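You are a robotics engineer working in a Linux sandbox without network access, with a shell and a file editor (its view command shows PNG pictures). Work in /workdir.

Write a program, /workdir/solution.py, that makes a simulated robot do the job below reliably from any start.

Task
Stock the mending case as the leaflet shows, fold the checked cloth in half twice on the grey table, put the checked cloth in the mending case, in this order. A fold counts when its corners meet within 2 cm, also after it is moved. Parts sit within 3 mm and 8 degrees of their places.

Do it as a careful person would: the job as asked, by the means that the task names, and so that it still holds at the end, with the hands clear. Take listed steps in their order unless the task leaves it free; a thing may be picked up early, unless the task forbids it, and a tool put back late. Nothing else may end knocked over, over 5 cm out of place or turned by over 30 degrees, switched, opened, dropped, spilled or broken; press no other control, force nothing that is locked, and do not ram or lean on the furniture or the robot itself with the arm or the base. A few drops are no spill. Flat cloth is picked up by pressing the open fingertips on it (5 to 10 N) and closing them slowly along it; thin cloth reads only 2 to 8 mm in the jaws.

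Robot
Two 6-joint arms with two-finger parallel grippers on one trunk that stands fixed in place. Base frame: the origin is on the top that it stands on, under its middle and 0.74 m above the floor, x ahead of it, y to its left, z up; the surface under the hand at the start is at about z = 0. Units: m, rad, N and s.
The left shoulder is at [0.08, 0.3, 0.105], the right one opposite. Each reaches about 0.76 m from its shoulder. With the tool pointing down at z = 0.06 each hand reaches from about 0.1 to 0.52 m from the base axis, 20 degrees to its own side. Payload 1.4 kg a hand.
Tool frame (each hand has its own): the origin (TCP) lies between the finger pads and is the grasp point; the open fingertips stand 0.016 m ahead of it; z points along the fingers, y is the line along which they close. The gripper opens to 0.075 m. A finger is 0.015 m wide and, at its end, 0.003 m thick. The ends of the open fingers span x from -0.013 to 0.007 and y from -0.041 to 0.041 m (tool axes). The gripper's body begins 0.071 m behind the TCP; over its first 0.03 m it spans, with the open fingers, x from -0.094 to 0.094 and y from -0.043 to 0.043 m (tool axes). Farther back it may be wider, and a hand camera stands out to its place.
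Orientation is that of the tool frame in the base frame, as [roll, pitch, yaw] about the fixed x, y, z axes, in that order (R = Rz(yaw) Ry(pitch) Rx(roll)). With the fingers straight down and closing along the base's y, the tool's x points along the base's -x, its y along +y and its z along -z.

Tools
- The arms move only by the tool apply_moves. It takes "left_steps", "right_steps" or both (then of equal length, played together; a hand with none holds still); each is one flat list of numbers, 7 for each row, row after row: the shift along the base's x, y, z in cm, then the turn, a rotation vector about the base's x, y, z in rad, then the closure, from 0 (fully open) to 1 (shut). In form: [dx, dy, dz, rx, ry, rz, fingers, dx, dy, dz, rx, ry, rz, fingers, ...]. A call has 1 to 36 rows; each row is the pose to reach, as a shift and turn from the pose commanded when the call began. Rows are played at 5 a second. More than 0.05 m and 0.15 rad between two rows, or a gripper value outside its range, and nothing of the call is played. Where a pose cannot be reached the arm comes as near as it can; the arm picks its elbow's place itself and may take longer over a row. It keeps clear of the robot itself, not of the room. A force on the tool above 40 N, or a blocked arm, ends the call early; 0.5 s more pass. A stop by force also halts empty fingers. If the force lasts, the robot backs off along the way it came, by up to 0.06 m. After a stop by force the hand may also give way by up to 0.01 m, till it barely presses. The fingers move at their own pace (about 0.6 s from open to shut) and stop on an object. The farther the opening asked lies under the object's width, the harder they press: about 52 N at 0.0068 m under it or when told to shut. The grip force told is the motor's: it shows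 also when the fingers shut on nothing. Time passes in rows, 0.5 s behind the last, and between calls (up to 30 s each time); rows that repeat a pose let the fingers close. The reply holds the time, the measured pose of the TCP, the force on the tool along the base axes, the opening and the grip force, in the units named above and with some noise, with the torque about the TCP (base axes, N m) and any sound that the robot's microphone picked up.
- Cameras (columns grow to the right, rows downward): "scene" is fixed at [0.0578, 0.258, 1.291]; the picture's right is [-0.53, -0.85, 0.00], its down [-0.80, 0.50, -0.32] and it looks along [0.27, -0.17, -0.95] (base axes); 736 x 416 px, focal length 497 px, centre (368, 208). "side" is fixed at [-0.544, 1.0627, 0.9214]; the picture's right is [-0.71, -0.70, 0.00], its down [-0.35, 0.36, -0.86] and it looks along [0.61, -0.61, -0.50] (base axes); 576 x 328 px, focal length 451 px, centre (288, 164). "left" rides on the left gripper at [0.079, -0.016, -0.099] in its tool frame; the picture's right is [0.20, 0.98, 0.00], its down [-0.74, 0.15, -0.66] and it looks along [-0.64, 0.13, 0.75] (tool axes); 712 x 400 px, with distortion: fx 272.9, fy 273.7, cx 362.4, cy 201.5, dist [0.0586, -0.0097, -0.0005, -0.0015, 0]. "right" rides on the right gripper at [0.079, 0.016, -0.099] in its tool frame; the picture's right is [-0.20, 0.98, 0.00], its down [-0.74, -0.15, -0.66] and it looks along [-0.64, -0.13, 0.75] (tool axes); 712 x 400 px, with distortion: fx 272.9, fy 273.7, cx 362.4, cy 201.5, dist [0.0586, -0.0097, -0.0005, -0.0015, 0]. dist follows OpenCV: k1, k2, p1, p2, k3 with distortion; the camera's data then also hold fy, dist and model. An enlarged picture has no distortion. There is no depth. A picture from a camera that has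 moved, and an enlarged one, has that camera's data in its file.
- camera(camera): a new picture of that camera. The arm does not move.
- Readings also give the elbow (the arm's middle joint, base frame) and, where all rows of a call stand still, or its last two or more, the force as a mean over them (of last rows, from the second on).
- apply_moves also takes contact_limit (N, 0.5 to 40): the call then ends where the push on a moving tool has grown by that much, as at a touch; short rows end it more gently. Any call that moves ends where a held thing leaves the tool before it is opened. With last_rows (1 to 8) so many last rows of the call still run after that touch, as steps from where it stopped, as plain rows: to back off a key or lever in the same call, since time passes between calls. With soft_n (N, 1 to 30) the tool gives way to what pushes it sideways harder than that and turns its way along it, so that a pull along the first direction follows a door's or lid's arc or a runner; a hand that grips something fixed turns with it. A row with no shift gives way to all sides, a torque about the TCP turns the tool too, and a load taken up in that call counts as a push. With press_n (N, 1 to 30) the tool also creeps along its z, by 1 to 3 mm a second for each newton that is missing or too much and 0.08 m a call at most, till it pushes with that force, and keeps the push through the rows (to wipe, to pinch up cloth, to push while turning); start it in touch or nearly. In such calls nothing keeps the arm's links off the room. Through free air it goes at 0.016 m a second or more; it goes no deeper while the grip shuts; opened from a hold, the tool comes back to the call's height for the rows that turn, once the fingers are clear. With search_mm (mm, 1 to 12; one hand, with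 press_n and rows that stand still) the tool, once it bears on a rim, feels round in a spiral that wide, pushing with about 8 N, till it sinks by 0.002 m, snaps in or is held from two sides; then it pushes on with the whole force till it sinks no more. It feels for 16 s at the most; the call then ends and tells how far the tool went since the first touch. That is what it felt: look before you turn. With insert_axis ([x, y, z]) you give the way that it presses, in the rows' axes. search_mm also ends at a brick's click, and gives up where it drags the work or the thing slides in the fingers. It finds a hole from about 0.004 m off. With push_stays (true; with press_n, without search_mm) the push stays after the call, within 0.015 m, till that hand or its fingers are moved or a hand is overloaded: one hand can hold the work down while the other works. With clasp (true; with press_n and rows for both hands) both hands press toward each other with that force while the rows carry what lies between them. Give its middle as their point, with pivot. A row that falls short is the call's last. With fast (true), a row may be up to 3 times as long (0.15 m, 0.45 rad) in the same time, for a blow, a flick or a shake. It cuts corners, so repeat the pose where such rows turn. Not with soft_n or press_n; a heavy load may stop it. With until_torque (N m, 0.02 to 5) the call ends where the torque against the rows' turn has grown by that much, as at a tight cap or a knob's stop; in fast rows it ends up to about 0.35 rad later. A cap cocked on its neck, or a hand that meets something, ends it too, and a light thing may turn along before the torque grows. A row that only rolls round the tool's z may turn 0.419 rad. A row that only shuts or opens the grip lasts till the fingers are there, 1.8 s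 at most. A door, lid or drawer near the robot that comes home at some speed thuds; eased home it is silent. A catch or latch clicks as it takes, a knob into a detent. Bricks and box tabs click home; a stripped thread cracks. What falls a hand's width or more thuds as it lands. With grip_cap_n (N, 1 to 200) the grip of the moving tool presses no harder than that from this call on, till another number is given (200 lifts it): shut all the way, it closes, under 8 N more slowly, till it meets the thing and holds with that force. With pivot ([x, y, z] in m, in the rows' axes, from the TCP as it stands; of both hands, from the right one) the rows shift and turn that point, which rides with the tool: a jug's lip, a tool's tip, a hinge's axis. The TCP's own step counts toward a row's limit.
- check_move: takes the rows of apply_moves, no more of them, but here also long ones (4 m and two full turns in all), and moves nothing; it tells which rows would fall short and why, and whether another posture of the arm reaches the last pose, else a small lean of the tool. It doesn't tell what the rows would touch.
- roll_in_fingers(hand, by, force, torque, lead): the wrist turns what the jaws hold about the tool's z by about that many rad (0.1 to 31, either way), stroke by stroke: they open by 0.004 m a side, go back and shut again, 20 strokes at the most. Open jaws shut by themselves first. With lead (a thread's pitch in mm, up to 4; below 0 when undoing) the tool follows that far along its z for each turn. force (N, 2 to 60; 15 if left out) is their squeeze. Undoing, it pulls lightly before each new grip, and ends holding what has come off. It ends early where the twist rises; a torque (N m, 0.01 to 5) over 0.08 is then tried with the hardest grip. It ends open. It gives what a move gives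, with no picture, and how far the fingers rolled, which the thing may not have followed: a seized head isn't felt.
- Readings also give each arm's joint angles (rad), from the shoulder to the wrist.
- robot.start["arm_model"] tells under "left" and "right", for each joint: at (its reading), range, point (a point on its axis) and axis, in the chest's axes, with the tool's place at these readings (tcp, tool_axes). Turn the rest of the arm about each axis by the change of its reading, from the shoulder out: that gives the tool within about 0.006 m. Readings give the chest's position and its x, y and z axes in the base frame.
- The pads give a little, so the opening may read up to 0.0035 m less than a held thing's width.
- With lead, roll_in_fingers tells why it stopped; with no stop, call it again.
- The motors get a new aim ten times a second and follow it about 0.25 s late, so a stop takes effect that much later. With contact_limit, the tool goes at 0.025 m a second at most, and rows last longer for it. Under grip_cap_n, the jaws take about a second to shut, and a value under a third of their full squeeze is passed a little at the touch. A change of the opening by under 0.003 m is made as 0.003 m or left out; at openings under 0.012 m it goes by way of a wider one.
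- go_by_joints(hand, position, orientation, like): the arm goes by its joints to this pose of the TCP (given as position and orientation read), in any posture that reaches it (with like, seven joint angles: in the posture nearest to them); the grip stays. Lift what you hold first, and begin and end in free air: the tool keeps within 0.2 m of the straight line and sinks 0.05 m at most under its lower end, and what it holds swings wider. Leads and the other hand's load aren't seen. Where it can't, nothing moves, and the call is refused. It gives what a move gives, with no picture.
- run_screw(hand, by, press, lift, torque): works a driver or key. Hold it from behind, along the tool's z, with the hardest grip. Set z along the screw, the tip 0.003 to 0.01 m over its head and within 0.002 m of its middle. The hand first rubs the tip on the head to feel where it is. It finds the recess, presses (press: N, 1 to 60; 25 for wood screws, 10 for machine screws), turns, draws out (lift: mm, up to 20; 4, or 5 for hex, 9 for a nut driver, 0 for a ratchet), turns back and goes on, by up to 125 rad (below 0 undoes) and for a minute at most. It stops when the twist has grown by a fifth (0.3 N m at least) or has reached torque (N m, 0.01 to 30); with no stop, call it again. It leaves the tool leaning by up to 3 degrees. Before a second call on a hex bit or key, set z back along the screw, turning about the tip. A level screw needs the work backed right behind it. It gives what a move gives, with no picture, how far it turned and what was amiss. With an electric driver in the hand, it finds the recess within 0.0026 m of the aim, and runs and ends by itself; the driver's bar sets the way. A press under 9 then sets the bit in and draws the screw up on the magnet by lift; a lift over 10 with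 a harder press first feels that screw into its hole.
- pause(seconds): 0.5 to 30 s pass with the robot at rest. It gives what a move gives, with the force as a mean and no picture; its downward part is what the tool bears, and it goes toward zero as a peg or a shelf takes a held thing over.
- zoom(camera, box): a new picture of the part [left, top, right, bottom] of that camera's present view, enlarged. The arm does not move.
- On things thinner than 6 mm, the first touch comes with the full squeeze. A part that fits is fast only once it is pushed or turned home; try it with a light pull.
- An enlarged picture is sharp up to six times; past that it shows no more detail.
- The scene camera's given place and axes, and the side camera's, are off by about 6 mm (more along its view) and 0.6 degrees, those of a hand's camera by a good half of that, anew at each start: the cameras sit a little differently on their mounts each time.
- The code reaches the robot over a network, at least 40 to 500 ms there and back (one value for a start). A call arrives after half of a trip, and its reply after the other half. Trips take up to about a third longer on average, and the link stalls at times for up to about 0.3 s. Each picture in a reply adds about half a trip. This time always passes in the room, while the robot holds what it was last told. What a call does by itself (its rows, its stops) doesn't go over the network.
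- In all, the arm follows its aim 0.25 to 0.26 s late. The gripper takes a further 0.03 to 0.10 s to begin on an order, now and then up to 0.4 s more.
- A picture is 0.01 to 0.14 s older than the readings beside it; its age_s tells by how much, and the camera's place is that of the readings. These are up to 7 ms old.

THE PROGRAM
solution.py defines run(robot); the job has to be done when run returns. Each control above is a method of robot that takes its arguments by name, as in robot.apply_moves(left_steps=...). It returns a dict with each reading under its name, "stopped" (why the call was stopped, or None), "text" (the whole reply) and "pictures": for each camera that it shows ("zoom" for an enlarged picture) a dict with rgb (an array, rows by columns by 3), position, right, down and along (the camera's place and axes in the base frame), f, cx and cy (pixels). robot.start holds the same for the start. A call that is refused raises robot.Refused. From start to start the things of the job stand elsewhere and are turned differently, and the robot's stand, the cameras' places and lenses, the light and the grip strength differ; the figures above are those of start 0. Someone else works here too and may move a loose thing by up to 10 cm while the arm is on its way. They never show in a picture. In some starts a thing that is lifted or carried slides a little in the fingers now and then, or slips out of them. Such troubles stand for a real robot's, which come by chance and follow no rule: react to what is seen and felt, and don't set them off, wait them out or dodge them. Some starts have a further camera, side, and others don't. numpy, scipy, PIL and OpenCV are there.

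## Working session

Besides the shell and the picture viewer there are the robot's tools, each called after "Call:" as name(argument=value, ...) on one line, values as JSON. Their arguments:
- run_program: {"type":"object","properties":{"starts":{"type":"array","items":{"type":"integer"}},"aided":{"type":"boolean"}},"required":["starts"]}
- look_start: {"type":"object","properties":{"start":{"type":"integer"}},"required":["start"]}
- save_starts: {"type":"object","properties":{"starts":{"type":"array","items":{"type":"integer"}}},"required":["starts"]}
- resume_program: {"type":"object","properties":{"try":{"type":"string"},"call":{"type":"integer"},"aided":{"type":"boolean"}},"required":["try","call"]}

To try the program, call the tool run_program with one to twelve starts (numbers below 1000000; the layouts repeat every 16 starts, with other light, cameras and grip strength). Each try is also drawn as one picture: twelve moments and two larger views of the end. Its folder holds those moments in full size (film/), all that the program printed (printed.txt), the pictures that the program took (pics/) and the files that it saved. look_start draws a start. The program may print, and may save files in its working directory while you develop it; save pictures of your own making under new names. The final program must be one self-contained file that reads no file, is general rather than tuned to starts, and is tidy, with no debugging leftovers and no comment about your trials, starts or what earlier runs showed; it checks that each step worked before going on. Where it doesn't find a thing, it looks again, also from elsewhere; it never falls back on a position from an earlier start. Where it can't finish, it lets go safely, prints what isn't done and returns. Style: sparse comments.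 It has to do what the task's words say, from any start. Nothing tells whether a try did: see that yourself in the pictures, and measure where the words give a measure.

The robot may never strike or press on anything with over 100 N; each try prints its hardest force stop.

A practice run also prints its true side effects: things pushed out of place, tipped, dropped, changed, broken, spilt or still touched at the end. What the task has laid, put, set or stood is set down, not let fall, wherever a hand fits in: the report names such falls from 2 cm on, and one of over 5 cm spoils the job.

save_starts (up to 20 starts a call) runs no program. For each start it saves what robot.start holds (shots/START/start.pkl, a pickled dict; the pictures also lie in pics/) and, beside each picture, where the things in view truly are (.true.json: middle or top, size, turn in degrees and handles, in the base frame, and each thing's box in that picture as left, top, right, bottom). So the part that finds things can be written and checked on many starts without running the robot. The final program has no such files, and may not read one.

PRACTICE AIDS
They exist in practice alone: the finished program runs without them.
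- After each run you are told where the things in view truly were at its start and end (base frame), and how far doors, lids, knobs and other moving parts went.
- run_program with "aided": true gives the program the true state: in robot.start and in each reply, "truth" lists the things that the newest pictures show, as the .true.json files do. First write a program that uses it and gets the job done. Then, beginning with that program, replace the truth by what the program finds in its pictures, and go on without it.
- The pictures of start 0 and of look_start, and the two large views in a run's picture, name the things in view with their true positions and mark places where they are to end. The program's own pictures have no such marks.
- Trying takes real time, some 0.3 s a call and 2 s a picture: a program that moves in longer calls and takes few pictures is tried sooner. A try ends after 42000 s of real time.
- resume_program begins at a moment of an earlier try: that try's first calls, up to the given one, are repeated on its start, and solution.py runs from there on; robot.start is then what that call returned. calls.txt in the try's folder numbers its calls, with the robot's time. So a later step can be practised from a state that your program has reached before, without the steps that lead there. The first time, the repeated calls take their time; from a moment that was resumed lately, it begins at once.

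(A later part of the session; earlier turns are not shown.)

```bash
cd /workdir; for s in 414 415; do grep -n -B3 -A3 "robot's body" runs/216_start$s/log.txt | cut -c1-330 | head -24; echo; done; sed -n '/def carry/,/^    def /p' src/5_robot.py; sed -n '/def withdraw/,/^    def /p' src/5_robot.py
```

```text
248-194 304s     move r 4  [239.3  61.5  26.9] F [-0.9, -0.4, -0.5] gap 0.0201 0.1
249-195 304s  now wide 240,54,24 231,49,1 227,47,3 233,53,27 | 208,193,15 242,69,13
250-195 304s  TIGHT l ['make', 'let_go', 'draw_off', 'carry'] 211 [0.19 0.18 0.04] own -10 range 0.18
251:196 306s  move l 10  [189.7 198.4  34.9] F [2.3, 1.4, -2.3] gap 0.0203 0.0 left hand out of reach, approached as far as the arm can: row 4 (row 4: the arm would meet the robot's body; short by 0.005 m and 0.017 rad)
252:196 306s  move r 10  [226.   53.7  35.1] F [0.2, 1.0, -1.9] gap 0.0201 0.1 left hand out of reach, approached as far as the arm can: row 4 (row 4: the arm would meet the robot's body; short by 0.005 m and 0.017 rad)
253-196 306s  TIGHT l ['make', 'let_go', 'draw_off', 'carry'] 211 [0.18 0.18 0.04] own -3 range 0.22
254:197 307s  move l 7  [189.7 198.3  34.9] F [2.2, 0.5, -1.9] gap 0.0203 0.0 left hand out of reach, approached as far as the arm can: row 1 (row 1: the arm would meet the robot's body; short by 0.005 m and 0.0 rad)
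255:197 307s  move r 7  [226.1  53.9  41.8] F [0.5, 0.1, -2.3] gap 0.0201 0.1 left hand out of reach, approached as far as the arm can: row 1 (row 1: the arm would meet the robot's body; short by 0.005 m and 0.0 rad)
256-197 307s  TROUBLE the right arm fell short [('persist', 2668), ('fold_twice', 2554), ('fold', 2546), ('make', 2379), ('let_go', 2147), ('draw_off', 2155), ('carry', 1349), ('play', 1340)]
257-199 308s  TIGHT l ['persist', 'recover', 'set_opening', 'follow'] 210 [0.18 0.18 0.03] own -3 range 0.2
258-200 310s     move l 4  [189.6 198.2  34.8] F [0.6, 0.4, -0.5] gap 0.0301 0.1
259:201 310s     check left hand would fall short: row 1 (row 1: the arm would meet the robot's body; short by 0.054 m and 0.0 rad; no clear posture reaches the last pose from here; it does with the tool turned by [0.0, 0.2
260-201 310s  TIGHT l ['recover', 'withdraw', 'glide', 'follow'] 211 [0.18 0.18 0.04] own -3 range 0.23
261:202 311s  move l 7  [189.3 198.7  38.4] F [0.3, 1.0, -0.7] gap 0.0301 0.0 left hand out of reach, approached as far as the arm can: row 2 (row 2: the arm would meet the robot's body; short by 0.012 m and 0.0 rad)
262-203 313s     move r 4  [226.3  53.7  41.4] F [-0.1, -0.3, 0.3] gap 0.0301 0.0
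263-205 315s     move r 7  [216.2  25.7  80.8] F [-0.3, 0.2, -1.2] gap 0.0301 0.1
264-206 315s  TIGHT l ['go_to_any', 'gets_to', 'travel', 'follow'] 35 [0.31 0.69 0.27] own 0 range 0.23


    def carry(self, ways, step=.012, opening=None):
        """Move the hands in step through their lists of poses."""
        rows = {arm: [arm.goal] for arm in ways}
        for stops in zip(*ways.values()):
            count = max(len(line(rows[arm][-1], stop, step, .07)) for arm, stop in zip(ways, stops))
            for arm, stop in zip(ways, stops):
                rows[arm] += line(rows[arm][-1], stop, 1, PI, count)
        self.play({arm: (arm.leaning(tools[1:] + tools[-1:]), opening) for arm, tools in rows.items()})

    def take_places(self, tools, opening):
    def withdraw(self, distance=.055):
        """Draw the hand back along its fingers, or lift it where that is out of reach."""
        end = backed(self.goal, distance)
        free = self.reaches(end, 0) and self.rig.allows({self: [end]})
        self.glide(end if free else self.raised(self.goal, distance), .01)

    def quiver(self, tools, strengths):
```

```bash
cd /workdir; sed -n '/def clearance/,/^    def /p' src/5_robot.py; sed -n '/^def rot(/,/^def /p;/^def at_tip/,/^def /p' src/1_geometry.py; sed -n '/def leaning/,/^    def /p' src/5_robot.py
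cp -r src old/src_v29
cat > e.py <<'EOF'
from ed import *
f='7_cloth.py'
sub(f,"0, (.028, .025), (.6, .55), 14","0, (.0225, .025), (.6, .55), 14")
sub(f,"TILT, LANDING = .35, -.0225","TILT, LANDING = .35, -.028")
sub(f,"self.corners[arm] = corner - .013 * (arm is left) * self.inward(arm)","self.corners[arm] = corner - (arm is left) * .013 * (1 + abs(self.onward[1])) * self.inward(arm)")
sub(f,"""        opening = max(depths.values()) + .008

        def tool(arm, height, gap):
            return self.tool(arm, depths[arm], height, -.0022""","""        opening = max(depths.values()) + .008
        if attempt and self.rig.left in arms:
            self.insets[self.rig.left] += .005

        def tool(arm, height, gap):
            return self.tool(arm, depths[arm], height, -.0022""")
sub(f,"""        rightward = -.001 if self.pinched_again else .006
        self.insets = self.by_hand(np.add(self.INSETS, (rightward - .002, -rightward)))""","""        rightward = -.001 if self.pinched_again else .002
        self.insets = self.by_hand(np.add([*self.insets.values()], (rightward - .002, -rightward)))""")
sub(f,"""        right, onward, usual, towed, shortfalls = self.rig.right, -.058, self.LANDING, 0, []
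""","""        right, onward, lifted, towed, shortfalls = self.rig.right, -.058, False, 0, []
""")
sub(f,"landing = usual + min(","usual = self.LANDING + .005 * self.pinched_again - .003 * lifted\n            landing = usual + min(")
sub(f,"usual, towed = self.LANDING - .003, 0","lifted, towed = True, 0")
sub(f,"""        \"\"\"Empty hands that are stopped on these ways, as near the trunk, rise straight up instead.\"\"\"
        try:
            self.rig.carry(ways, step)
        except Stopped:
            self.rig.carry({arm: [shifted(arm.goal, (way[-1] - arm.goal)[2, 3] * Z)] for arm, way in ways.items()}, step)
""","""        \"\"\"Take the empty hands along these ways, tilted away from the trunk where that is too near.\"\"\"
        def tilted(arm, tool):
            tools = at_tip(tip(tool), rot(np.outer(np.arange(0, .6, .05), Y)) @ tool[:3, :3])
            return tools[np.minimum(arm.clearance(tools, .02, alone=True), .004).argmax()]

        self.rig.carry({arm: [tilted(arm, tool) for tool in way] for arm, way in ways.items()}, step)
""")
EOF
python3 e.py; grep -n "usual" src/7_cloth.py; echo 'VAR={n:dict(look=1,stow=1) for n in range(600)}' > x/var.py; cat mock.py | head -30
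```

```text
    def clearance(self, tools, gap=None, held=None, without=None, alone=False):
        """The least room round the arm at each tool pose; -1 where it is out of reach."""
        joints = backward(self.root, np.array(tools))
        reached = in_range(joints - self.offsets)
        room = np.full(len(joints), -1.)
        if not reached.any():
            return room
        frames = links(self.root, joints[reached])
        hand = np.vstack([finger_balls(max(self.gap, self.opening) if gap is None else gap),
                          HAND_BALLS * self.mirror])
        if held is not None:
            hand = np.vstack([hand, held.balls()])
        sets = (*LINK_BALLS, hand)
        points = np.concatenate([apply(frame, balls[:, :3]) for frame, balls in zip(frames, sets)], 1)
        around = np.minimum(self.room.distance(points, without), points[..., 2] + .004) - np.vstack(sets)[:, 3]
        near = [around.min(1), self_clearance(self.side, joints[reached], hand),
                self_clearance(self.side, joints[reached] - self.offsets, hand) - .002]
        if not alone:
            near.append(self.apart(joints[reached], self.other.joints))
        room[reached] = np.min(near, 0)
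        return room

    def sweep(self, stops):
def rot(vector):
    return Rotation.from_rotvec(vector).as_matrix()


def rotvec(matrix):
def at_tip(points, matrices):
    return backed(pose(points, matrices), TIP)


def swung(tool, turns):
    def leaning(self, tools):
        """The poses, smoothly leant outward about the fingertips where they are out of reach."""
        leans, rows = np.arange(0, 1.2, .03), np.arange(len(tools))
        axes = np.cross(self.outward(tip(np.array(tools))), Z)
        needed = np.array([leans[self.reaches(swung(tool, np.outer(leans, axis)), .04).argmax()]
                           for tool, axis in zip(tools, axes)])
        needed = (needed - .05 * abs(rows[:, None] - rows)).max(1)
        return [swung(tool, lean * axis) for tool, lean, axis in zip(tools, needed, axes)]

    def set_opening(self, opening, rows=2, **options):
406:        """How much less cloth than usual lies beyond the right fingers, as the stripes behind them tell."""
428:            usual = self.LANDING + .005 * self.pinched_again - .003 * lifted
429:            landing = usual + min(np.median(shortfalls[-3:]) * np.array([.45, .85]))
"""mock.py starts...: dry-run the built solution.py's cloth main with ideal kinematics and vision"""
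import sys,pickle,os,types,numpy as np
src=open('/workdir/solution.py').read()
for n in map(int,sys.argv[1:]):
    M=types.ModuleType('sol'); sys.modules['sol']=M; G=M.__dict__; exec(compile(src,'solution.py','exec'),G)
    start=pickle.load(open(f'/workdir/shots/{n}/start.pkl','rb')); os.makedirs('/tmp/mock',exist_ok=True); os.chdir('/tmp/mock')
    R=G['Rotation']; pose=G['pose']
    class Robot:
        class Refused(Exception): pass
        def __init__(s):
            s.start=start; s.r={k:v for k,v in start.items() if k!='pictures'}; s.r['text']=''; s.r['stopped']=None
        def apply_moves(s,**k):
            for h in ('left','right'):
                if h+'_steps' in k:
                    rows=np.array(k[h+'_steps']).reshape(-1,7); d=np.diff(np.vstack([np.zeros(7),rows]),axis=0)
                    assert len(rows)<=36 and np.isfinite(rows).all()
                    if np.linalg.norm(d[:,:3],axis=1).max()>5 or np.linalg.norm(d[:,3:6],axis=1).max()>.15: raise s.Refused('row too long')
                    l=rows[-1]; s.r[h+'_position']=np.array(s.r[h+'_position'])+l[:3]/100
                    s.r[h+'_orientation']=(R.from_rotvec(l[3:6])*R.from_euler('xyz',s.r[h+'_orientation'])).as_euler('xyz'); s.r[h+'_finger_gap']=max(.075*(1-l[6]),.003)
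            s.r['clock']+=len(rows)/5+.8; return dict(s.r)
        def check_move(s,**k): return dict(text='')
        def pause(s,**k): return dict(s.r)
        def camera(s,**k): return dict(s.r)
        def go_by_joints(s,**k): return dict(s.r)
    G['Arm'].look=lambda s,p=None:None; G['Rig'].look=lambda s,p=None:None
    G['find_corner']=lambda v,g,*a,**k:g; G['dev_now']=lambda *a:None; G['save_state']=lambda *a:None; G['true_corners']=lambda r:None; G['stripe_phase']=lambda *a:complex(-1,.5); G['edge_turn']=lambda *a:.06
    def tc(r):
        fr=sys._getframe(1)
        if fr.f_code.co_name not in('trial','loc'): return None
        while 'f' not in fr.f_locals: fr=fr.f_back
```

```bash
cd /workdir; python3 bx.py x/var.py x/c20.py; timeout 200 python3 -u mock.py 414 2>&1 | grep -v "TIGHT.*\(press\|pinch\|missed\)\|folded cloth is not" | cut -c1-200 | tail -12; python3 build.py final; python3 lint.py 126; cp solution.py old/solution_217.py
```

```text
2843 lines
== 414
17 29s  slide [0.3    0.1703 0.    ] -0.2 left right [0.33 0.34 0.29 0.29] [0.33 0.1  0.25 0.06] expect sheet [307. 175.] 0.02 [340. 340.] 0.93
60 131s  slide [0.2404 0.135  0.    ] -1.3508 left right [0.36 0.3  0.41 0.19] [0.36 0.06 0.18 0.14] expect sheet [298. 166.] -1.29 [166. 333.] 1.00
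75 163s  slide [0.2404 0.135  0.    ] -0.0643 left right [0.41 0.2  0.36 0.16] [0.18 0.13 0.12 0.11] expect sheet [249. 139.] -1.34 [166. 333.] 1.00
133 302s  slide [0.4211 0.1353 0.    ] -1.5727 left [0.31 0.18 0.48 0.19] expect sheet [440. 151.] -1.51 [166. 166.] 1.00
2622 lines
dev? 2622 print('Not done: ' + '; '.join(faults) if faults else 'Done.')
```

Call:
run_program(starts=[636,637,638,639,640,641,642,643,644,645,646,647])

```text
start 636: the program ran to its end; ended at 1119 s after 710 calls; force stops 0; side effects: none; picture: runs/217_start636/film.png
truly, at the start (base frame, m): cotton spool middle [0.262, -0.296, 0.017], turned -46.0 degrees; cotton spool middle [0.373, -0.397, 0.017], turned -142.0 degrees; cotton spool middle [0.131, -0.433, 0.017], turned -128.0 degrees; cotton spool middle [0.579, -0.356, 0.017], turned -25.0 degrees; cotton spool middle [0.436, -0.303, 0.017], turned 135.0 degrees; pin pot middle [0.485, -0.388, 0.013], turned 57.0 degrees; thimble middle [0.306, -0.489, 0.011], turned -143.0 degrees; needle tube middle [0.636, -0.378, 0.031], turned 104.0 degrees; tape measure middle [0.141, -0.214, 0.008], turned 153.0 degrees; checked cloth middle [0.353, 0.18, 0.001], its own corners [[0.157, 0.325, 0.002], [0.21, -0.005, 0.001], [0.539, 0.041, 0.001], [0.487, 0.37, 0.001]], 100% lying open; grey table top [0.348, 0.08, 0.0], turned -90.0 degrees; mending case top [0.441, -0.142, 0.005], turned -90.0 degrees; mending case middle [0.398, -0.142, 0.017], turned -90.0 degrees; mending kit leaflet middle [0.664, 0.196, 0.143], turned -93.0 degrees
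truly, at the end (base frame, m): cotton spool middle [0.261, -0.052, 0.028], turned 32.0 degrees; cotton spool middle [0.261, -0.097, 0.028], turned -51.0 degrees; cotton spool middle [0.261, -0.142, 0.028], turned -122.0 degrees; cotton spool middle [0.261, -0.187, 0.028], turned -19.0 degrees; cotton spool middle [0.261, -0.232, 0.028], turned 153.0 degrees; pin pot middle [0.301, -0.157, 0.018], turned 68.0 degrees; thimble middle [0.303, -0.052, 0.022], turned -17.0 degrees; needle tube middle [0.303, -0.1, 0.036], turned 149.0 degrees; tape measure middle [0.302, -0.226, 0.013], turned 150.0 degrees; checked cloth middle [0.445, -0.15, 0.01], its own corners [[0.363, -0.08, 0.019], [0.36, -0.086, 0.007], [0.364, -0.083, 0.007], [0.38, -0.046, 0.01]], 28% lying open; grey table top [0.348, 0.08, 0.0], turned -90.0 degrees; mending case top [0.441, -0.142, 0.005], turned -90.0 degrees; mending case middle [0.398, -0.142, 0.017], turned -90.0 degrees; mending kit leaflet middle [0.664, 0.196, 0.143], turned -93.0 degrees
Done.

start 637: the program ran to its end; ended at 1014 s after 617 calls; force stops 0; side effects: none; picture: runs/217_start637/film.png
truly, at the start (base frame, m): cotton spool middle [0.056, -0.473, 0.017], turned -27.0 degrees; cotton spool middle [0.288, -0.62, 0.017], turned 107.0 degrees; cotton spool middle [0.468, -0.498, 0.017], turned 150.0 degrees; cotton spool middle [0.14, -0.47, 0.017], turned 128.0 degrees; cotton spool middle [0.198, -0.545, 0.017], turned -156.0 degrees; pin pot middle [0.396, -0.567, 0.013], turned 113.0 degrees; thimble middle [0.585, -0.343, 0.011], turned 150.0 degrees; needle tube middle [0.487, -0.581, 0.031], turned -117.0 degrees; tape measure middle [0.256, -0.475, 0.008], turned 70.0 degrees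; checked cloth middle [0.334, 0.066, 0.001], its own corners [[0.168, 0.244, 0.002], [0.159, -0.089, 0.001], [0.491, -0.105, 0.001], [0.5, 0.229, 0.001]], 100% lying open; grey table top [0.298, -0.07, 0.0], turned -90.0 degrees; mending case top [0.391, -0.292, 0.005], turned -90.0 degrees; mending kit leaflet middle [0.613, 0.055, 0.143], turned -87.0 degrees
truly, at the end (base frame, m): cotton spool middle [0.211, -0.201, 0.028], turned 81.0 degrees; cotton spool middle [0.211, -0.247, 0.028], turned 151.0 degrees; cotton spool middle [0.212, -0.292, 0.028], turned 120.0 degrees; cotton spool middle [0.211, -0.337, 0.028], turned 112.0 degrees; cotton spool middle [0.211, -0.382, 0.028], turned -85.0 degrees; pin pot middle [0.251, -0.308, 0.018], turned 144.0 degrees; thimble middle [0.254, -0.201, 0.022], turned 170.0 degrees; needle tube middle [0.253, -0.25, 0.036], turned -84.0 degrees; tape measure middle [0.253, -0.375, 0.013], turned 103.0 degrees; checked cloth middle [0.411, -0.301, 0.01], its own corners [[0.326, -0.226, 0.014], [0.336, -0.217, 0.007], [0.339, -0.218, 0.008], [0.343, -0.221, 0.017]], 26% lying open; grey table top [0.298, -0.07, 0.0], turned -90.0 degrees; mending case top [0.391, -0.292, 0.005], turned -90.0 degrees; mending kit leaflet middle [0.613, 0.055, 0.143], turned -87.0 degrees
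Done.

start 638: the program ran to its end; ended at 1075 s after 744 calls; force stops 0; side effects: none; picture: runs/217_start638/film.png
truly, at the start (base frame, m): cotton spool middle [0.465, -0.314, 0.017], turned 29.0 degrees; cotton spool middle [0.592, -0.308, 0.017], turned -33.0 degrees; cotton spool middle [0.27, -0.454, 0.017], turned 60.0 degrees; cotton spool middle [0.146, -0.342, 0.017], turned 137.0 degrees; cotton spool middle [0.273, -0.372, 0.017], turned 65.0 degrees; pin pot middle [0.342, -0.43, 0.013], turned 57.0 degrees; thimble middle [0.162, -0.124, 0.011], turned 9.0 degrees; needle tube middle [0.473, -0.396, 0.031], turned -18.0 degrees; tape measure middle [0.331, -0.327, 0.008], turned -177.0 degrees; checked cloth middle [0.369, 0.211, 0.001], its own corners [[0.194, 0.38, 0.002], [0.203, 0.046, 0.001], [0.536, 0.049, 0.001], [0.526, 0.383, 0.001]], 100% lying open; grey table top [0.348, 0.08, 0.0], turned -90.0 degrees; mending case top [0.441, -0.142, 0.005], turned -90.0 degrees; mending case middle [0.398, -0.142, 0.017], turned -90.0 degrees; mending kit leaflet middle [0.674, 0.284, 0.143], turned -91.0 degrees
truly, at the end (base frame, m): cotton spool middle [0.261, -0.051, 0.028], turned 107.0 degrees; cotton spool middle [0.261, -0.096, 0.028], turned 38.0 degrees; cotton spool middle [0.262, -0.141, 0.028], turned 73.0 degrees; cotton spool middle [0.261, -0.187, 0.028], turned -147.0 degrees; cotton spool middle [0.262, -0.232, 0.028], turned 102.0 degrees; pin pot middle [0.302, -0.158, 0.018], turned 83.0 degrees; thimble middle [0.303, -0.051, 0.022], turned -51.0 degrees; needle tube middle [0.303, -0.1, 0.036], turned 35.0 degrees; tape measure middle [0.301, -0.226, 0.013], turned -160.0 degrees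; checked cloth middle [0.442, -0.142, 0.01], its own corners [[0.358, -0.07, 0.016], [0.357, -0.076, 0.006], [0.358, -0.067, 0.007], [0.361, -0.061, 0.017]], 27% lying open; grey table top [0.348, 0.08, 0.0], turned -90.0 degrees; mending case top [0.441, -0.142, 0.005], turned -90.0 degrees; mending case middle [0.398, -0.142, 0.017], turned -90.0 degrees; mending kit leaflet middle [0.674, 0.284, 0.143], turned -91.0 degrees
Done.

start 639: the program ran to its end; ended at 1111 s after 742 calls; force stops 0; side effects: none; picture: runs/217_start639/film.png
truly, at the start (base frame, m): cotton spool middle [0.34, -0.462, 0.017], turned 42.0 degrees; cotton spool middle [0.438, -0.356, 0.017], turned 110.0 degrees; cotton spool middle [0.577, -0.315, 0.017], turned -36.0 degrees; cotton spool middle [0.215, -0.371, 0.017], turned 172.0 degrees; pin pot middle [0.191, -0.281, 0.013], turned -2.0 degrees; thimble middle [0.186, -0.18, 0.011], turned -105.0 degrees; needle tube middle [0.269, -0.467, 0.031], turned -115.0 degrees; tape measure middle [0.149, -0.461, 0.008], turned -81.0 degrees; checked cloth middle [0.335, 0.195, 0.001], its own corners [[0.136, 0.335, 0.002], [0.197, 0.007, 0.001], [0.525, 0.061, 0.001], [0.464, 0.389, 0.001]], 100% lying open; grey table top [0.348, 0.08, 0.0], turned -90.0 degrees; mending case top [0.441, -0.142, 0.005], turned -90.0 degrees; mending case middle [0.398, -0.142, 0.017], turned -90.0 degrees; mending kit leaflet middle [0.659, 0.2, 0.143], turned -88.0 degrees
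truly, at the end (base frame, m): cotton spool middle [0.261, -0.052, 0.028], turned 134.0 degrees; cotton spool middle [0.261, -0.096, 0.028], turned -171.0 degrees; cotton spool middle [0.261, -0.141, 0.028], turned -7.0 degrees; cotton spool middle [0.261, -0.187, 0.028], turned -137.0 degrees; cotton spool middle [0.261, -0.232, 0.028], turned 120.0 degrees; pin pot middle [0.302, -0.157, 0.018], turned 29.0 degrees; thimble middle [0.304, -0.052, 0.022], turned -144.0 degrees; needle tube middle [0.303, -0.1, 0.036], turned -75.0 degrees; tape measure middle [0.301, -0.226, 0.013], turned -90.0 degrees; checked cloth middle [0.456, -0.161, 0.01], its own corners [[0.365, -0.098, 0.022], [0.372, -0.088, 0.006], [0.373, -0.086, 0.008], [0.377, -0.086, 0.011]], 26% lying open; grey table top [0.348, 0.08, 0.0], turned -90.0 degrees; mending case top [0.441, -0.142, 0.005], turned -90.0 degrees; mending case middle [0.398, -0.142, 0.017], turned -90.0 degrees
Done.

start 640: the program ran to its end; ended at 1206 s after 648 calls; force stops 0; side effects: none; picture: runs/217_start640/film.png
truly, at the start (base frame, m): cotton spool middle [0.608, -0.289, 0.017], turned -85.0 degrees; cotton spool middle [0.57, -0.341, 0.017], turned -99.0 degrees; cotton spool middle [0.171, -0.197, 0.017], turned 55.0 degrees; cotton spool middle [0.337, -0.315, 0.017], turned 88.0 degrees; cotton spool middle [0.617, -0.213, 0.017], turned -111.0 degrees; pin pot middle [0.293, -0.381, 0.013], turned 149.0 degrees; thimble middle [0.333, -0.47, 0.011], turned -112.0 degrees; needle tube middle [0.398, -0.299, 0.031], turned 33.0 degrees; tape measure middle [0.475, -0.467, 0.008], turned -158.0 degrees; checked cloth middle [0.386, 0.232, 0.001], its own corners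 [[0.227, 0.417, 0.002], [0.205, 0.084, 0.001], [0.536, 0.055, 0.001], [0.559, 0.388, 0.001]], 100% lying open; grey table top [0.348, 0.08, 0.0], turned -90.0 degrees; mending case top [0.441, -0.142, 0.005], turned -90.0 degrees; mending case middle [0.398, -0.142, 0.017], turned -90.0 degrees; mending kit leaflet middle [0.647, 0.203, 0.143], turned -90.0 degrees
truly, at the end (base frame, m): cotton spool middle [0.261, -0.051, 0.028], turned -25.0 degrees; cotton spool middle [0.261, -0.096, 0.028], turned -26.0 degrees; cotton spool middle [0.261, -0.142, 0.028], turned 37.0 degrees; cotton spool middle [0.261, -0.187, 0.028], turned 97.0 degrees; cotton spool middle [0.261, -0.232, 0.028], turned -130.0 degrees; pin pot middle [0.303, -0.157, 0.018], turned 172.0 degrees; thimble middle [0.303, -0.052, 0.022], turned -17.0 degrees; needle tube middle [0.303, -0.099, 0.036], turned 72.0 degrees; tape measure middle [0.302, -0.226, 0.013], turned -142.0 degrees; checked cloth middle [0.454, -0.156, 0.01], its own corners [[0.375, -0.084, 0.014], [0.377, -0.07, 0.006], [0.379, -0.069, 0.008], [0.383, -0.078, 0.01]], 27% lying open; grey table top [0.348, 0.08, 0.0], turned -90.0 degrees; mending case top [0.441, -0.142, 0.005], turned -90.0 degrees; mending case middle [0.398, -0.142, 0.017], turned -90.0 degrees
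Done.

start 641: the program ran to its end; ended at 1072 s after 635 calls; force stops 0; side effects: none; picture: runs/217_start641/film.png
truly, at the start (base frame, m): cotton spool middle [0.13, -0.549, 0.017], turned 121.0 degrees; cotton spool middle [0.202, -0.575, 0.017], turned -163.0 degrees; cotton spool middle [0.37, -0.457, 0.017], turned -91.0 degrees; cotton spool middle [0.022, -0.419, 0.017], turned 75.0 degrees; cotton spool middle [0.473, -0.537, 0.017], turned 107.0 degrees; pin pot middle [0.28, -0.479, 0.013], turned 41.0 degrees; thimble middle [0.557, -0.437, 0.011], turned 62.0 degrees; needle tube middle [0.431, -0.588, 0.031], turned 64.0 degrees; tape measure middle [0.617, -0.387, 0.008], turned 70.0 degrees; checked cloth middle [0.334, 0.078, 0.001], its own corners [[0.124, 0.201, 0.002], [0.21, -0.121, 0.001], [0.533, -0.041, 0.001], [0.446, 0.281, 0.001]], 100% lying open; grey table top [0.298, -0.07, 0.0], turned -90.0 degrees; mending case top [0.391, -0.292, 0.005], turned -90.0 degrees; mending case middle [0.348, -0.292, 0.017], turned -90.0 degrees; mending kit leaflet middle [0.614, 0.014, 0.143], turned -91.0 degrees
truly, at the end (base frame, m): cotton spool middle [0.211, -0.202, 0.028], turned -165.0 degrees; cotton spool middle [0.21, -0.247, 0.028], turned -32.0 degrees; cotton spool middle [0.21, -0.292, 0.028], turned -84.0 degrees; cotton spool middle [0.21, -0.338, 0.028], turned 176.0 degrees; cotton spool middle [0.211, -0.382, 0.028], turned 149.0 degrees; pin pot middle [0.252, -0.308, 0.018], turned 77.0 degrees; thimble middle [0.262, -0.197, 0.024], turned 100.0 degrees; needle tube middle [0.253, -0.25, 0.036], turned 106.0 degrees; tape measure middle [0.253, -0.377, 0.013], turned 102.0 degrees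; checked cloth middle [0.409, -0.306, 0.01], its own corners [[0.329, -0.22, 0.013], [0.345, -0.216, 0.006], [0.347, -0.216, 0.007], [0.353, -0.213, 0.009]], 26% lying open; grey table top [0.298, -0.07, 0.0], turned -90.0 degrees; mending case top [0.391, -0.292, 0.005], turned -90.0 degrees; mending kit leaflet middle [0.614, 0.014, 0.143], turned -91.0 degrees; mending case middle [0.348, -0.292, 0.017], turned -90.0 degrees
Done.

start 642: the program ran to its end; ended at 983 s after 626 calls; force stops 0; side effects: none; picture: runs/217_start642/film.png
truly, at the start (base frame, m): cotton spool middle [0.306, -0.59, 0.017], turned 42.0 degrees; cotton spool middle [0.118, -0.582, 0.017], turned -128.0 degrees; cotton spool middle [0.396, -0.587, 0.017], turned -150.0 degrees; cotton spool middle [-0.015, -0.398, 0.017], turned 23.0 degrees; cotton spool middle [0.114, -0.524, 0.017], turned 66.0 degrees; pin pot middle [0.403, -0.642, 0.013], turned 72.0 degrees; thimble middle [0.24, -0.616, 0.011], turned 137.0 degrees; needle tube middle [0.537, -0.478, 0.031], turned -17.0 degrees; tape measure middle [0.127, -0.659, 0.008], turned 171.0 degrees; checked cloth middle [0.277, -0.04, 0.001], its own corners [[0.059, 0.07, 0.002], [0.166, -0.246, 0.001], [0.483, -0.146, 0.001], [0.377, 0.17, 0.001]], 100% lying open; grey table top [0.298, -0.17, 0.0], turned -90.0 degrees; mending case top [0.391, -0.392, 0.005], turned -90.0 degrees; mending case middle [0.348, -0.392, 0.017], turned -90.0 degrees; mending kit leaflet middle [0.613, -0.023, 0.143], turned -88.0 degrees
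truly, at the end (base frame, m): cotton spool middle [0.21, -0.302, 0.028], turned 163.0 degrees; cotton spool middle [0.211, -0.347, 0.028], turned 17.0 degrees; cotton spool middle [0.211, -0.392, 0.028], turned -152.0 degrees; cotton spool middle [0.211, -0.438, 0.028], turned 171.0 degrees; cotton spool middle [0.211, -0.482, 0.028], turned 125.0 degrees; pin pot middle [0.253, -0.408, 0.018], turned 105.0 degrees; thimble middle [0.253, -0.302, 0.022], turned -114.0 degrees; needle tube middle [0.253, -0.35, 0.036], turned -26.0 degrees; tape measure middle [0.252, -0.476, 0.013], turned -112.0 degrees; checked cloth middle [0.403, -0.387, 0.01], its own corners [[0.33, -0.303, 0.016], [0.33, -0.303, 0.006], [0.331, -0.301, 0.008], [0.344, -0.299, 0.009]], 26% lying open; grey table top [0.298, -0.17, 0.0], turned -90.0 degrees; mending case top [0.391, -0.392, 0.005], turned -90.0 degrees; mending case middle [0.348, -0.392, 0.017], turned -90.0 degrees
Done.

start 643: the program ran to its end; ended at 991 s after 607 calls; force stops 0; side effects: none; picture: runs/217_start643/film.png
truly, at the start (base frame, m): cotton spool middle [0.429, -0.584, 0.017], turned 102.0 degrees; cotton spool middle [0.557, -0.492, 0.017], turned -61.0 degrees; cotton spool middle [0.473, -0.566, 0.017], turned -85.0 degrees; cotton spool middle [-0.007, -0.446, 0.017], turned 120.0 degrees; cotton spool middle [0.31, -0.71, 0.017], turned 102.0 degrees; pin pot middle [0.603, -0.441, 0.013], turned -161.0 degrees; thimble middle [0.214, -0.69, 0.011], turned 23.0 degrees; needle tube middle [0.584, -0.56, 0.031], turned -131.0 degrees; tape measure middle [0.243, -0.606, 0.008], turned 13.0 degrees; checked cloth middle [0.323, -0.017, 0.001], its own corners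 [[0.105, 0.092, 0.002], [0.213, -0.224, 0.001], [0.529, -0.122, 0.001], [0.421, 0.194, 0.001]], 100% lying open; grey table top [0.298, -0.17, 0.0], turned -90.0 degrees; mending case top [0.391, -0.392, 0.005], turned -90.0 degrees; mending kit leaflet middle [0.614, 0.011, 0.143], turned -91.0 degrees; mending case middle [0.348, -0.392, 0.017], turned -90.0 degrees
truly, at the end (base frame, m): cotton spool middle [0.212, -0.302, 0.028], turned -146.0 degrees; cotton spool middle [0.211, -0.347, 0.028], turned -118.0 degrees; cotton spool middle [0.211, -0.392, 0.028], turned -128.0 degrees; cotton spool middle [0.211, -0.437, 0.028], turned 172.0 degrees; cotton spool middle [0.211, -0.482, 0.028], turned 146.0 degrees; pin pot middle [0.253, -0.408, 0.018], turned -132.0 degrees; thimble middle [0.253, -0.302, 0.022], turned 28.0 degrees; needle tube middle [0.254, -0.35, 0.036], turned -140.0 degrees; tape measure middle [0.252, -0.476, 0.013], turned -76.0 degrees; checked cloth middle [0.41, -0.404, 0.01], its own corners [[0.338, -0.326, 0.014], [0.336, -0.315, 0.006], [0.338, -0.313, 0.008], [0.351, -0.317, 0.01]], 26% lying open; grey table top [0.298, -0.17, 0.0], turned -90.0 degrees; mending case top [0.391, -0.392, 0.005], turned -90.0 degrees; mending case middle [0.348, -0.392, 0.017], turned -90.0 degrees
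Done.

start 644: the program ran to its end; ended at 871 s after 612 calls; force stops 0; side effects: none; picture: runs/217_start644/film.png
truly, at the start (base frame, m): cotton spool middle [0.238, -0.55, 0.017], turned -22.0 degrees; cotton spool middle [0.297, -0.564, 0.017], turned -26.0 degrees; cotton spool middle [0.179, -0.671, 0.017], turned -90.0 degrees; cotton spool middle [0.074, -0.525, 0.017], turned -172.0 degrees; cotton spool middle [0.421, -0.557, 0.017], turned 168.0 degrees; pin pot middle [0.36, -0.617, 0.013], turned -133.0 degrees; thimble middle [0.366, -0.712, 0.011], turned -142.0 degrees; needle tube middle [0.007, -0.447, 0.031], turned -57.0 degrees; tape measure middle [0.113, -0.59, 0.008], turned 7.0 degrees; checked cloth middle [0.284, -0.082, 0.001], its own corners [[0.092, 0.068, 0.002], [0.136, -0.263, 0.001], [0.466, -0.226, 0.001], [0.423, 0.105, 0.001]], 100% lying open; grey table top [0.298, -0.17, 0.0], turned -90.0 degrees; mending case top [0.391, -0.392, 0.005], turned -90.0 degrees; mending case middle [0.348, -0.392, 0.017], turned -90.0 degrees; mending kit leaflet middle [0.611, -0.083, 0.143], turned -89.0 degrees
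truly, at the end (base frame, m): cotton spool middle [0.212, -0.302, 0.028], turned 106.0 degrees; cotton spool middle [0.212, -0.347, 0.028], turned 90.0 degrees; cotton spool middle [0.211, -0.393, 0.028], turned -65.0 degrees; cotton spool middle [0.212, -0.437, 0.028], turned -90.0 degrees; cotton spool middle [0.212, -0.482, 0.028], turned -156.0 degrees; pin pot middle [0.252, -0.408, 0.018], turned -92.0 degrees; thimble middle [0.253, -0.303, 0.022], turned -109.0 degrees; needle tube middle [0.253, -0.35, 0.036], turned 64.0 degrees; tape measure middle [0.252, -0.477, 0.013], turned -68.0 degrees; checked cloth middle [0.413, -0.403, 0.01], its own corners [[0.341, -0.326, 0.017], [0.34, -0.311, 0.006], [0.342, -0.311, 0.008], [0.353, -0.319, 0.016]], 26% lying open; grey table top [0.298, -0.17, 0.0], turned -90.0 degrees; mending case top [0.391, -0.392, 0.005], turned -90.0 degrees; mending case middle [0.348, -0.392, 0.017], turned -90.0 degrees
Done.

start 645: the program ran to its end; ended at 959 s after 663 calls; force stops 0; side effects: none; picture: runs/217_start645/film.png
truly, at the start (base frame, m): cotton spool middle [0.391, -0.34, 0.017], turned 119.0 degrees; cotton spool middle [0.42, -0.41, 0.017], turned 96.0 degrees; cotton spool middle [0.271, -0.38, 0.017], turned 52.0 degrees; cotton spool middle [0.318, -0.478, 0.017], turned -21.0 degrees; cotton spool middle [0.153, -0.262, 0.017], turned 86.0 degrees; pin pot middle [0.335, -0.321, 0.013], turned 126.0 degrees; thimble middle [0.583, -0.333, 0.011], turned 71.0 degrees; needle tube middle [0.445, -0.316, 0.031], turned 153.0 degrees; tape measure middle [0.223, -0.44, 0.008], turned 131.0 degrees; checked cloth middle [0.365, 0.21, 0.001], its own corners [[0.146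, 0.317, 0.002], [0.257, 0.003, 0.001], [0.572, 0.107, 0.001], [0.461, 0.422, 0.001]], 100% lying open; grey table top [0.348, 0.08, 0.0], turned -90.0 degrees; mending case top [0.441, -0.142, 0.005], turned -90.0 degrees; mending case middle [0.398, -0.142, 0.017], turned -90.0 degrees; mending kit leaflet middle [0.662, 0.301, 0.143], turned -94.0 degrees
truly, at the end (base frame, m): cotton spool middle [0.261, -0.052, 0.028], turned -157.0 degrees; cotton spool middle [0.261, -0.097, 0.028], turned -176.0 degrees; cotton spool middle [0.261, -0.142, 0.028], turned 65.0 degrees; cotton spool middle [0.261, -0.187, 0.028], turned -15.0 degrees; cotton spool middle [0.261, -0.232, 0.028], turned 115.0 degrees; pin pot middle [0.302, -0.158, 0.018], turned 135.0 degrees; thimble middle [0.303, -0.051, 0.022], turned 120.0 degrees; needle tube middle [0.303, -0.1, 0.036], turned -165.0 degrees; tape measure middle [0.302, -0.225, 0.013], turned -173.0 degrees; checked cloth middle [0.458, -0.154, 0.01], its own corners [[0.374, -0.077, 0.016], [0.38, -0.076, 0.007], [0.382, -0.073, 0.008], [0.391, -0.067, 0.012]], 26% lying open; grey table top [0.348, 0.08, 0.0], turned -90.0 degrees; mending case top [0.441, -0.142, 0.005], turned -90.0 degrees; mending case middle [0.398, -0.142, 0.017], turned -90.0 degrees
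Done.

start 646: the program ran to its end; ended at 1156 s after 704 calls; force stops 0; side effects: none; picture: runs/217_start646/film.png
truly, at the start (base frame, m): cotton spool middle [0.381, -0.362, 0.017], turned -148.0 degrees; cotton spool middle [0.199, -0.219, 0.017], turned 176.0 degrees; cotton spool middle [0.358, -0.48, 0.017], turned -150.0 degrees; cotton spool middle [0.137, -0.377, 0.017], turned 28.0 degrees; cotton spool middle [0.444, -0.449, 0.017], turned 179.0 degrees; pin pot middle [0.237, -0.303, 0.013], turned 19.0 degrees; thimble middle [0.129, -0.243, 0.011], turned -41.0 degrees; needle tube middle [0.496, -0.3, 0.031], turned -67.0 degrees; tape measure middle [0.555, -0.318, 0.008], turned -37.0 degrees; checked cloth middle [0.4, 0.235, 0.001], its own corners [[0.222, 0.401, 0.002], [0.237, 0.067, 0.001], [0.569, 0.076, 0.001], [0.554, 0.409, 0.001]], 100% lying open; grey table top [0.348, 0.08, 0.0], turned -90.0 degrees; mending case top [0.441, -0.142, 0.005], turned -90.0 degrees; mending case middle [0.398, -0.142, 0.017], turned -90.0 degrees; mending kit leaflet middle [0.666, 0.253, 0.143], turned -89.0 degrees
truly, at the end (base frame, m): cotton spool middle [0.261, -0.052, 0.028], turned -60.0 degrees; cotton spool middle [0.261, -0.097, 0.028], turned -123.0 degrees; cotton spool middle [0.261, -0.141, 0.028], turned 176.0 degrees; cotton spool middle [0.262, -0.187, 0.028], turned 42.0 degrees; cotton spool middle [0.261, -0.232, 0.028], turned -140.0 degrees; pin pot middle [0.302, -0.158, 0.018], turned 52.0 degrees; thimble middle [0.303, -0.052, 0.022], turned 99.0 degrees; needle tube middle [0.303, -0.1, 0.036], turned -27.0 degrees; tape measure middle [0.302, -0.226, 0.013], turned -84.0 degrees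; checked cloth middle [0.459, -0.164, 0.011], its own corners [[0.372, -0.116, 0.015], [0.366, -0.089, 0.006], [0.366, -0.086, 0.008], [0.378, -0.109, 0.015]], 27% lying open; grey table top [0.348, 0.08, 0.0], turned -90.0 degrees; mending case top [0.441, -0.142, 0.005], turned -90.0 degrees; mending case middle [0.398, -0.142, 0.017], turned -90.0 degrees; mending kit leaflet middle [0.666, 0.253, 0.143], turned -89.0 degrees
Done.

start 647: the program ran to its end; ended at 173 s after 118 calls; force stops 0; side effects: none; picture: runs/217_start647/film.png
truly, at the start (base frame, m): cotton spool middle [0.441, -0.6, 0.017], turned -95.0 degrees; cotton spool middle [0.147, -0.521, 0.017], turned 120.0 degrees; cotton spool middle [0.236, -0.677, 0.017], turned 146.0 degrees; cotton spool middle [0.244, -0.601, 0.017], turned -98.0 degrees; cotton spool middle [0.414, -0.747, 0.017], turned 89.0 degrees; pin pot middle [0.501, -0.676, 0.013], turned -132.0 degrees; thimble middle [0.056, -0.623, 0.011], turned -115.0 degrees; needle tube middle [0.384, -0.668, 0.031], turned -120.0 degrees; tape measure middle [0.061, -0.472, 0.008], turned 27.0 degrees; checked cloth middle [0.305, -0.073, 0.001], its own corners [[0.126, 0.091, 0.002], [0.143, -0.242, 0.001], [0.476, -0.231, 0.001], [0.458, 0.102, 0.001]], 100% lying open; grey table top [0.298, -0.17, 0.0], turned -90.0 degrees; mending case top [0.391, -0.392, 0.005], turned -90.0 degrees; mending case middle [0.348, -0.392, 0.017], turned -90.0 degrees; mending kit leaflet middle [0.61, -0.077, 0.143], turned -88.0 degrees
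truly, at the end (base frame, m): cotton spool middle [0.441, -0.6, 0.017], turned -95.0 degrees; cotton spool middle [0.147, -0.521, 0.017], turned 120.0 degrees; cotton spool middle [0.236, -0.677, 0.017], turned 146.0 degrees; cotton spool middle [0.244, -0.601, 0.017], turned -98.0 degrees; cotton spool middle [0.414, -0.747, 0.017], turned 89.0 degrees; pin pot middle [0.501, -0.676, 0.013], turned -132.0 degrees; thimble middle [0.056, -0.623, 0.011], turned -115.0 degrees; needle tube middle [0.384, -0.668, 0.031], turned -120.0 degrees; tape measure middle [0.061, -0.472, 0.008], turned 27.0 degrees; checked cloth middle [0.305, -0.073, 0.001], its own corners [[0.126, 0.091, 0.002], [0.143, -0.242, 0.001], [0.476, -0.231, 0.001], [0.458, 0.102, 0.001]], 100% lying open; grey table top [0.298, -0.17, 0.0], turned -90.0 degrees; mending case top [0.391, -0.392, 0.005], turned -90.0 degrees; mending case middle [0.348, -0.392, 0.017], turned -90.0 degrees
Not done: stock the case, fold the cloth twice, put the cloth in the case (the right hand does not see the case well enough)
```

```bash
cd /workdir; cat >> finals.txt <<'EOF'
217/636 363 -80 19 360 -86 7 364 -83 7 380 -46 10
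217/637 326 -226 14 336 -217 7 339 -218 8 343 -221 17
217/638 358 -70 16 357 -76 6 358 -67 7 361 -61 17
217/639 365 -98 22 372 -88 6 373 -86 8 377 -86 11
217/640 375 -84 14 377 -70 6 379 -69 8 383 -78 10
217/641 329 -220 13 345 -216 6 347 -216 7 353 -213 9
217/642 330 -303 16 330 -303 6 331 -301 8 344 -299 9
217/643 338 -326 14 336 -315 6 338 -313 8 351 -317 10
217/644 341 -326 17 340 -311 6 342 -311 8 353 -319 16
217/645 374 -77 16 380 -76 7 382 -73 8 391 -67 12
217/646 372 -116 15 366 -89 6 366 -86 8 378 -109 15
EOF
python3 score.py 217; ls runs/217_start647/pics | head -70 | tr '\n' ' '; grep -n "does not see the case well enough" src/*.py; 
```

```text
217/636 3D 44.8 flat 44.7 | 01 14 32 40 03 39 12 5 02 12 13 45 | c0-c1 [ 3.  6. 12.] c3-c2 [16. 37.  3.] c2-c1 [4. 3. 0.] FAIL
217/637 3D 18.0 flat 17.7 | 01 15 32 10 03 18 12 3 02 16 13 13 | c0-c1 [-10.  -9.   7.] c3-c2 [ 4. -3.  9.] c2-c1 [ 3. -1.  1.] OK
217/638 3D 19.0 flat 15.5 | 01 12 32 12 03 10 12 9 02 9 13 19 | c0-c1 [ 1.  6. 10.] c3-c2 [ 3.  6. 10.] c2-c1 [1. 9. 1.] OK
217/639 3D 20.2 flat 17.0 | 01 20 32 5 03 20 12 3 02 20 13 7 | c0-c1 [ -7. -10.  16.] c3-c2 [4. 0. 3.] c2-c1 [1. 2. 2.] FAIL
217/640 3D 16.6 flat 15.5 | 01 16 32 10 03 11 12 3 02 17 13 11 | c0-c1 [ -2. -14.   8.] c3-c2 [ 4. -9.  2.] c2-c1 [2. 1. 2.] OK
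217/641 3D 25.3 flat 25.0 | 01 18 32 7 03 25 12 2 02 19 13 9 | c0-c1 [-16.  -4.   7.] c3-c2 [6. 3. 2.] c2-c1 [2. 0. 1.] FAIL
217/642 3D 16.2 flat 14.6 | 01 10 32 13 03 16 12 3 02 8 13 15 | c0-c1 [ 0.  0. 10.] c3-c2 [13.  2.  1.] c2-c1 [1. 2. 2.] OK
217/643 3D 16.3 flat 15.8 | 01 14 32 14 03 16 12 3 02 14 13 16 | c0-c1 [  2. -11.   8.] c3-c2 [13. -4.  2.] c2-c1 [2. 2. 2.] OK
217/644 3D 18.6 flat 15.3 | 01 19 32 16 03 14 12 3 02 18 13 18 | c0-c1 [  1. -15.  11.] c3-c2 [11. -8.  8.] c2-c1 [2. 0. 2.] OK
217/645 3D 20.1 flat 19.7 | 01 11 32 12 03 20 12 4 02 12 13 15 | c0-c1 [-6. -1.  9.] c3-c2 [9. 6. 4.] c2-c1 [2. 3. 1.] FAIL
217/646 3D 31.4 flat 30.6 | 01 29 32 27 03 9 12 4 02 31 13 25 | c0-c1 [  6. -27.   9.] c3-c2 [ 12. -23.   7.] c2-c1 [0. 3. 2.] FAIL
000_left.json 000_left.png 000_right.json 000_right.png 000_scene.json 000_scene.png 000_side.json 000_side.png 001_scene.json 001_scene.png 002_left.json 002_left.png 003_right.json 003_right.png 004_zoom.json 004_zoom.png 008_zoom.json 008_zoom.png 009_zoom.json 009_zoom.png 016_zoom.json 016_zoom.png 020_zoom.json 020_zoom.png 024_zoom.json 024_zoom.png 027_zoom.json 027_zoom.png 031_zoom.json 031_zoom.png 034_zoom.json 034_zoom.png 038_zoom.json 038_zoom.png 042_zoom.json 042_zoom.png 046_zoom.json 046_zoom.png 049_zoom.json 049_zoom.png 053_zoom.json 053_zoom.png 060_zoom.json 060_zoom.png 064_zoom.json 064_zoom.png 068_zoom.json 068_zoom.png 071_zoom.json 071_zoom.png 076_zoom.json 076_zoom.png 081_zoom.json 081_zoom.png 085_zoom.json 085_zoom.png 088_zoom.json 088_zoom.png 092_zoom.json 092_zoom.png 095_zoom.json 095_zoom.png 099_zoom.json 099_zoom.png 102_zoom.json 102_zoom.png 107_zoom.json 107_zoom.png 112_zoom.json 112_zoom.png src/5_robot.py:477:        raise Trouble(f'the {arm.side} hand does not see the case well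 enough')
```

```bash
cd /workdir; grep -n "^def \|^class \|    def " src/6_stock.py; cut -c1-150 runs/217_start647/calls.txt | tail -60 | awk 'NR%2==0' | cut -c1-110
```

```text
10:def around(part, spare):
14:def standing_lean(axes):
19:class Stocker:
22:    def __init__(self, rig):
29:    def known(self, name):
32:    def detect(self, view, spots):
46:    def note(self, view, within=np.inf):
60:    def search(self):
80:    def face(self, part):
89:    def inspect(self, part):
107:    def find(self, name):
108:        def likelihood(part):
127:    def seat(self, name, mouth=False):
131:    def holds(self, part, leans, spare, without=None):
152:    def grasps(self, part):
163:    def approach(self, part):
176:    def sight(self, part, level, reach):
188:    def pick(self, part):
215:    def holding(self):
218:    def check_hold(self, carried=True):
232:    def see_case(self, last):
242:    def held_in_case(self, case):
250:    def standing_poses(self, spot, most_lean=PI):
265:    def push_down(self, depth, case):
269:    def insert(self):
314:    def sits(self, part, case):
322:    def release(self):
332:    def set_aside(self):
357:    def recover(self):
376:    def lose(self, part):
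380:    def fell_home(self):
392:    def stock(self, name):
413:    def stock_all(self):
60 82.3 s check_move
62 90.5 s apply_moves
64 90.9 s check_move
66 98.7 s apply_moves
68 99.1 s check_move
70 103.0 s zoom
72 107.5 s apply_moves
74 107.9 s check_move
76 112.2 s zoom
78 116.2 s apply_moves
80 116.6 s check_move
82 119.3 s zoom
84 122.6 s apply_moves
86 123.1 s check_move
88 131.3 s apply_moves
90 131.7 s check_move
92 138.9 s apply_moves
94 139.2 s check_move
96 147.4 s apply_moves
98 147.8 s check_move
100 151.3 s zoom
102 156.6 s apply_moves
104 157.0 s check_move
106 159.5 s zoom
108 164.5 s apply_moves
110 164.9 s check_move
112 167.3 s zoom
114 169.6 s apply_moves
116 170.0 s check_move
118 172.5 s zoom
```

```bash
cd /workdir; sed -n 425,480p src/5_robot.py; cat t173.py | head -20; ls runs/217_start647/pics/*.png | wc -l
```

```text
        """A view from the scene camera with the robot and the covers masked out."""
        frame = self.scene.frame
        screens = outlines(frame, self.arms) + [apply(inverse(frame), cover) for cover in covers]
        view, _ = self.scene.take(frame, screens, points)
        keep(view, self.scene)  #D
        return view

    def look_closer(self, points):
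        """The view of the points from a hand that gets above them, in a list that is empty if none does."""
        middle = points.mean(0)
        for arm in sorted(self.arms, key=lambda arm: norm(middle - place(arm.root))):
            tools = np.concatenate([arm.viewpoints(point, (.24, .42), 150, .025)
                                    for point in self.random.choice(points, 16)])
            tools = tools[tools[:, 2, 3] > .12]
            steepness = np.minimum(unit(place(tools @ arm.mount) - middle)[:, 2], .92)
            costs = .01 * arm.effort(tools) - arm.sees(tools, points).mean(1) - steepness
            with suppress(Trouble):
                arm.go_to_any(tools[np.argsort(costs)])
                return [arm.look(arms=[arm.other])]
        return []


def varied(arm, tools, seen):
    """The tool poses, first those whose posture differs most from the postures seen."""
    joints = backward(arm.root, tools)
    novelty = np.min([norm((joints - old) * [1.5, 1.5, 1, 1, 1.5, .45]) for old in seen], 0)
    return tools[np.argsort(.12 * arm.effort(tools) - novelty)]


def calibrate_on_case(arm, centre):
    """Calibrate an arm on views of the case, taken from all over the area round centre."""
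    case, draw = arm.room.case, arm.rig.random.uniform
    board = apply(case, grid([0, .06], [-.1, 0, .1], [BOARD]))
    sightings, postures = [], []
    arm.other.stand_aside(grid(np.linspace(.1, .55, 8), np.linspace(-.4, .35, 12), [0]))
    arm.set_opening(.015)
    for _ in range(22):
        places = centre + draw([-.15, -.18, .125 if len(sightings) < 3 else .105], [.15, .18, .19], (2500, 3))
        yaws = heading(board.mean(0) + .1 * arm.outward(centre) - places) + draw(-2, 2, 2500)
        tools = pose(places, rot(draw(-.4, .4, (2500, 3)) * [1, 1, 0]) @ hand_down(yaws, draw(-.3, .7, 2500)))
        tools = tools[arm.sees(tools, board).all(1)]
        tools = tools[arm.clearance(tools) > .035]
        arm.go_to_any(varied(arm, tools, postures) if postures else tools[np.argsort(arm.effort(tools))])
        postures.append(arm.joints)
        view = arm.look(apply(case, rectangle(-.05, .3, .14, 0)) if len(sightings) > 2 else None)
        camera = fit_case(view, spot_case(view, case) if len(sightings) < 5 else case, .008)
        if camera is not None:
            sightings.append((arm.read_joints(), case @ camera))
            arm.calibrate(sightings)
        if len(sightings) == 11:
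            break
    if len(sightings) < 5:
        raise Trouble(f'the {arm.side} hand does not see the case well enough')


def seek_case(view, case, blockers=()):
import sys,glob,cv2,numpy as np
rows=[]; W=int(sys.argv[1]); H=W*9//16
for spec in sys.argv[2:]:
    run,ns=spec.split(':'); ims=[]
    for n in ns.split(','):
        f=glob.glob(f'runs/{run.replace("/","_start")}/pics/{int(n):03d}_*.png')[0]; im=cv2.resize(cv2.imread(f),(W,H),interpolation=cv2.INTER_AREA); cv2.putText(im,run+' '+n,(5,18),0,.5,(0,255,255),1); ims.append(im)
    rows.append(np.hstack(ims))
cv2.imwrite('v/a.png',np.vstack(rows))
43
```

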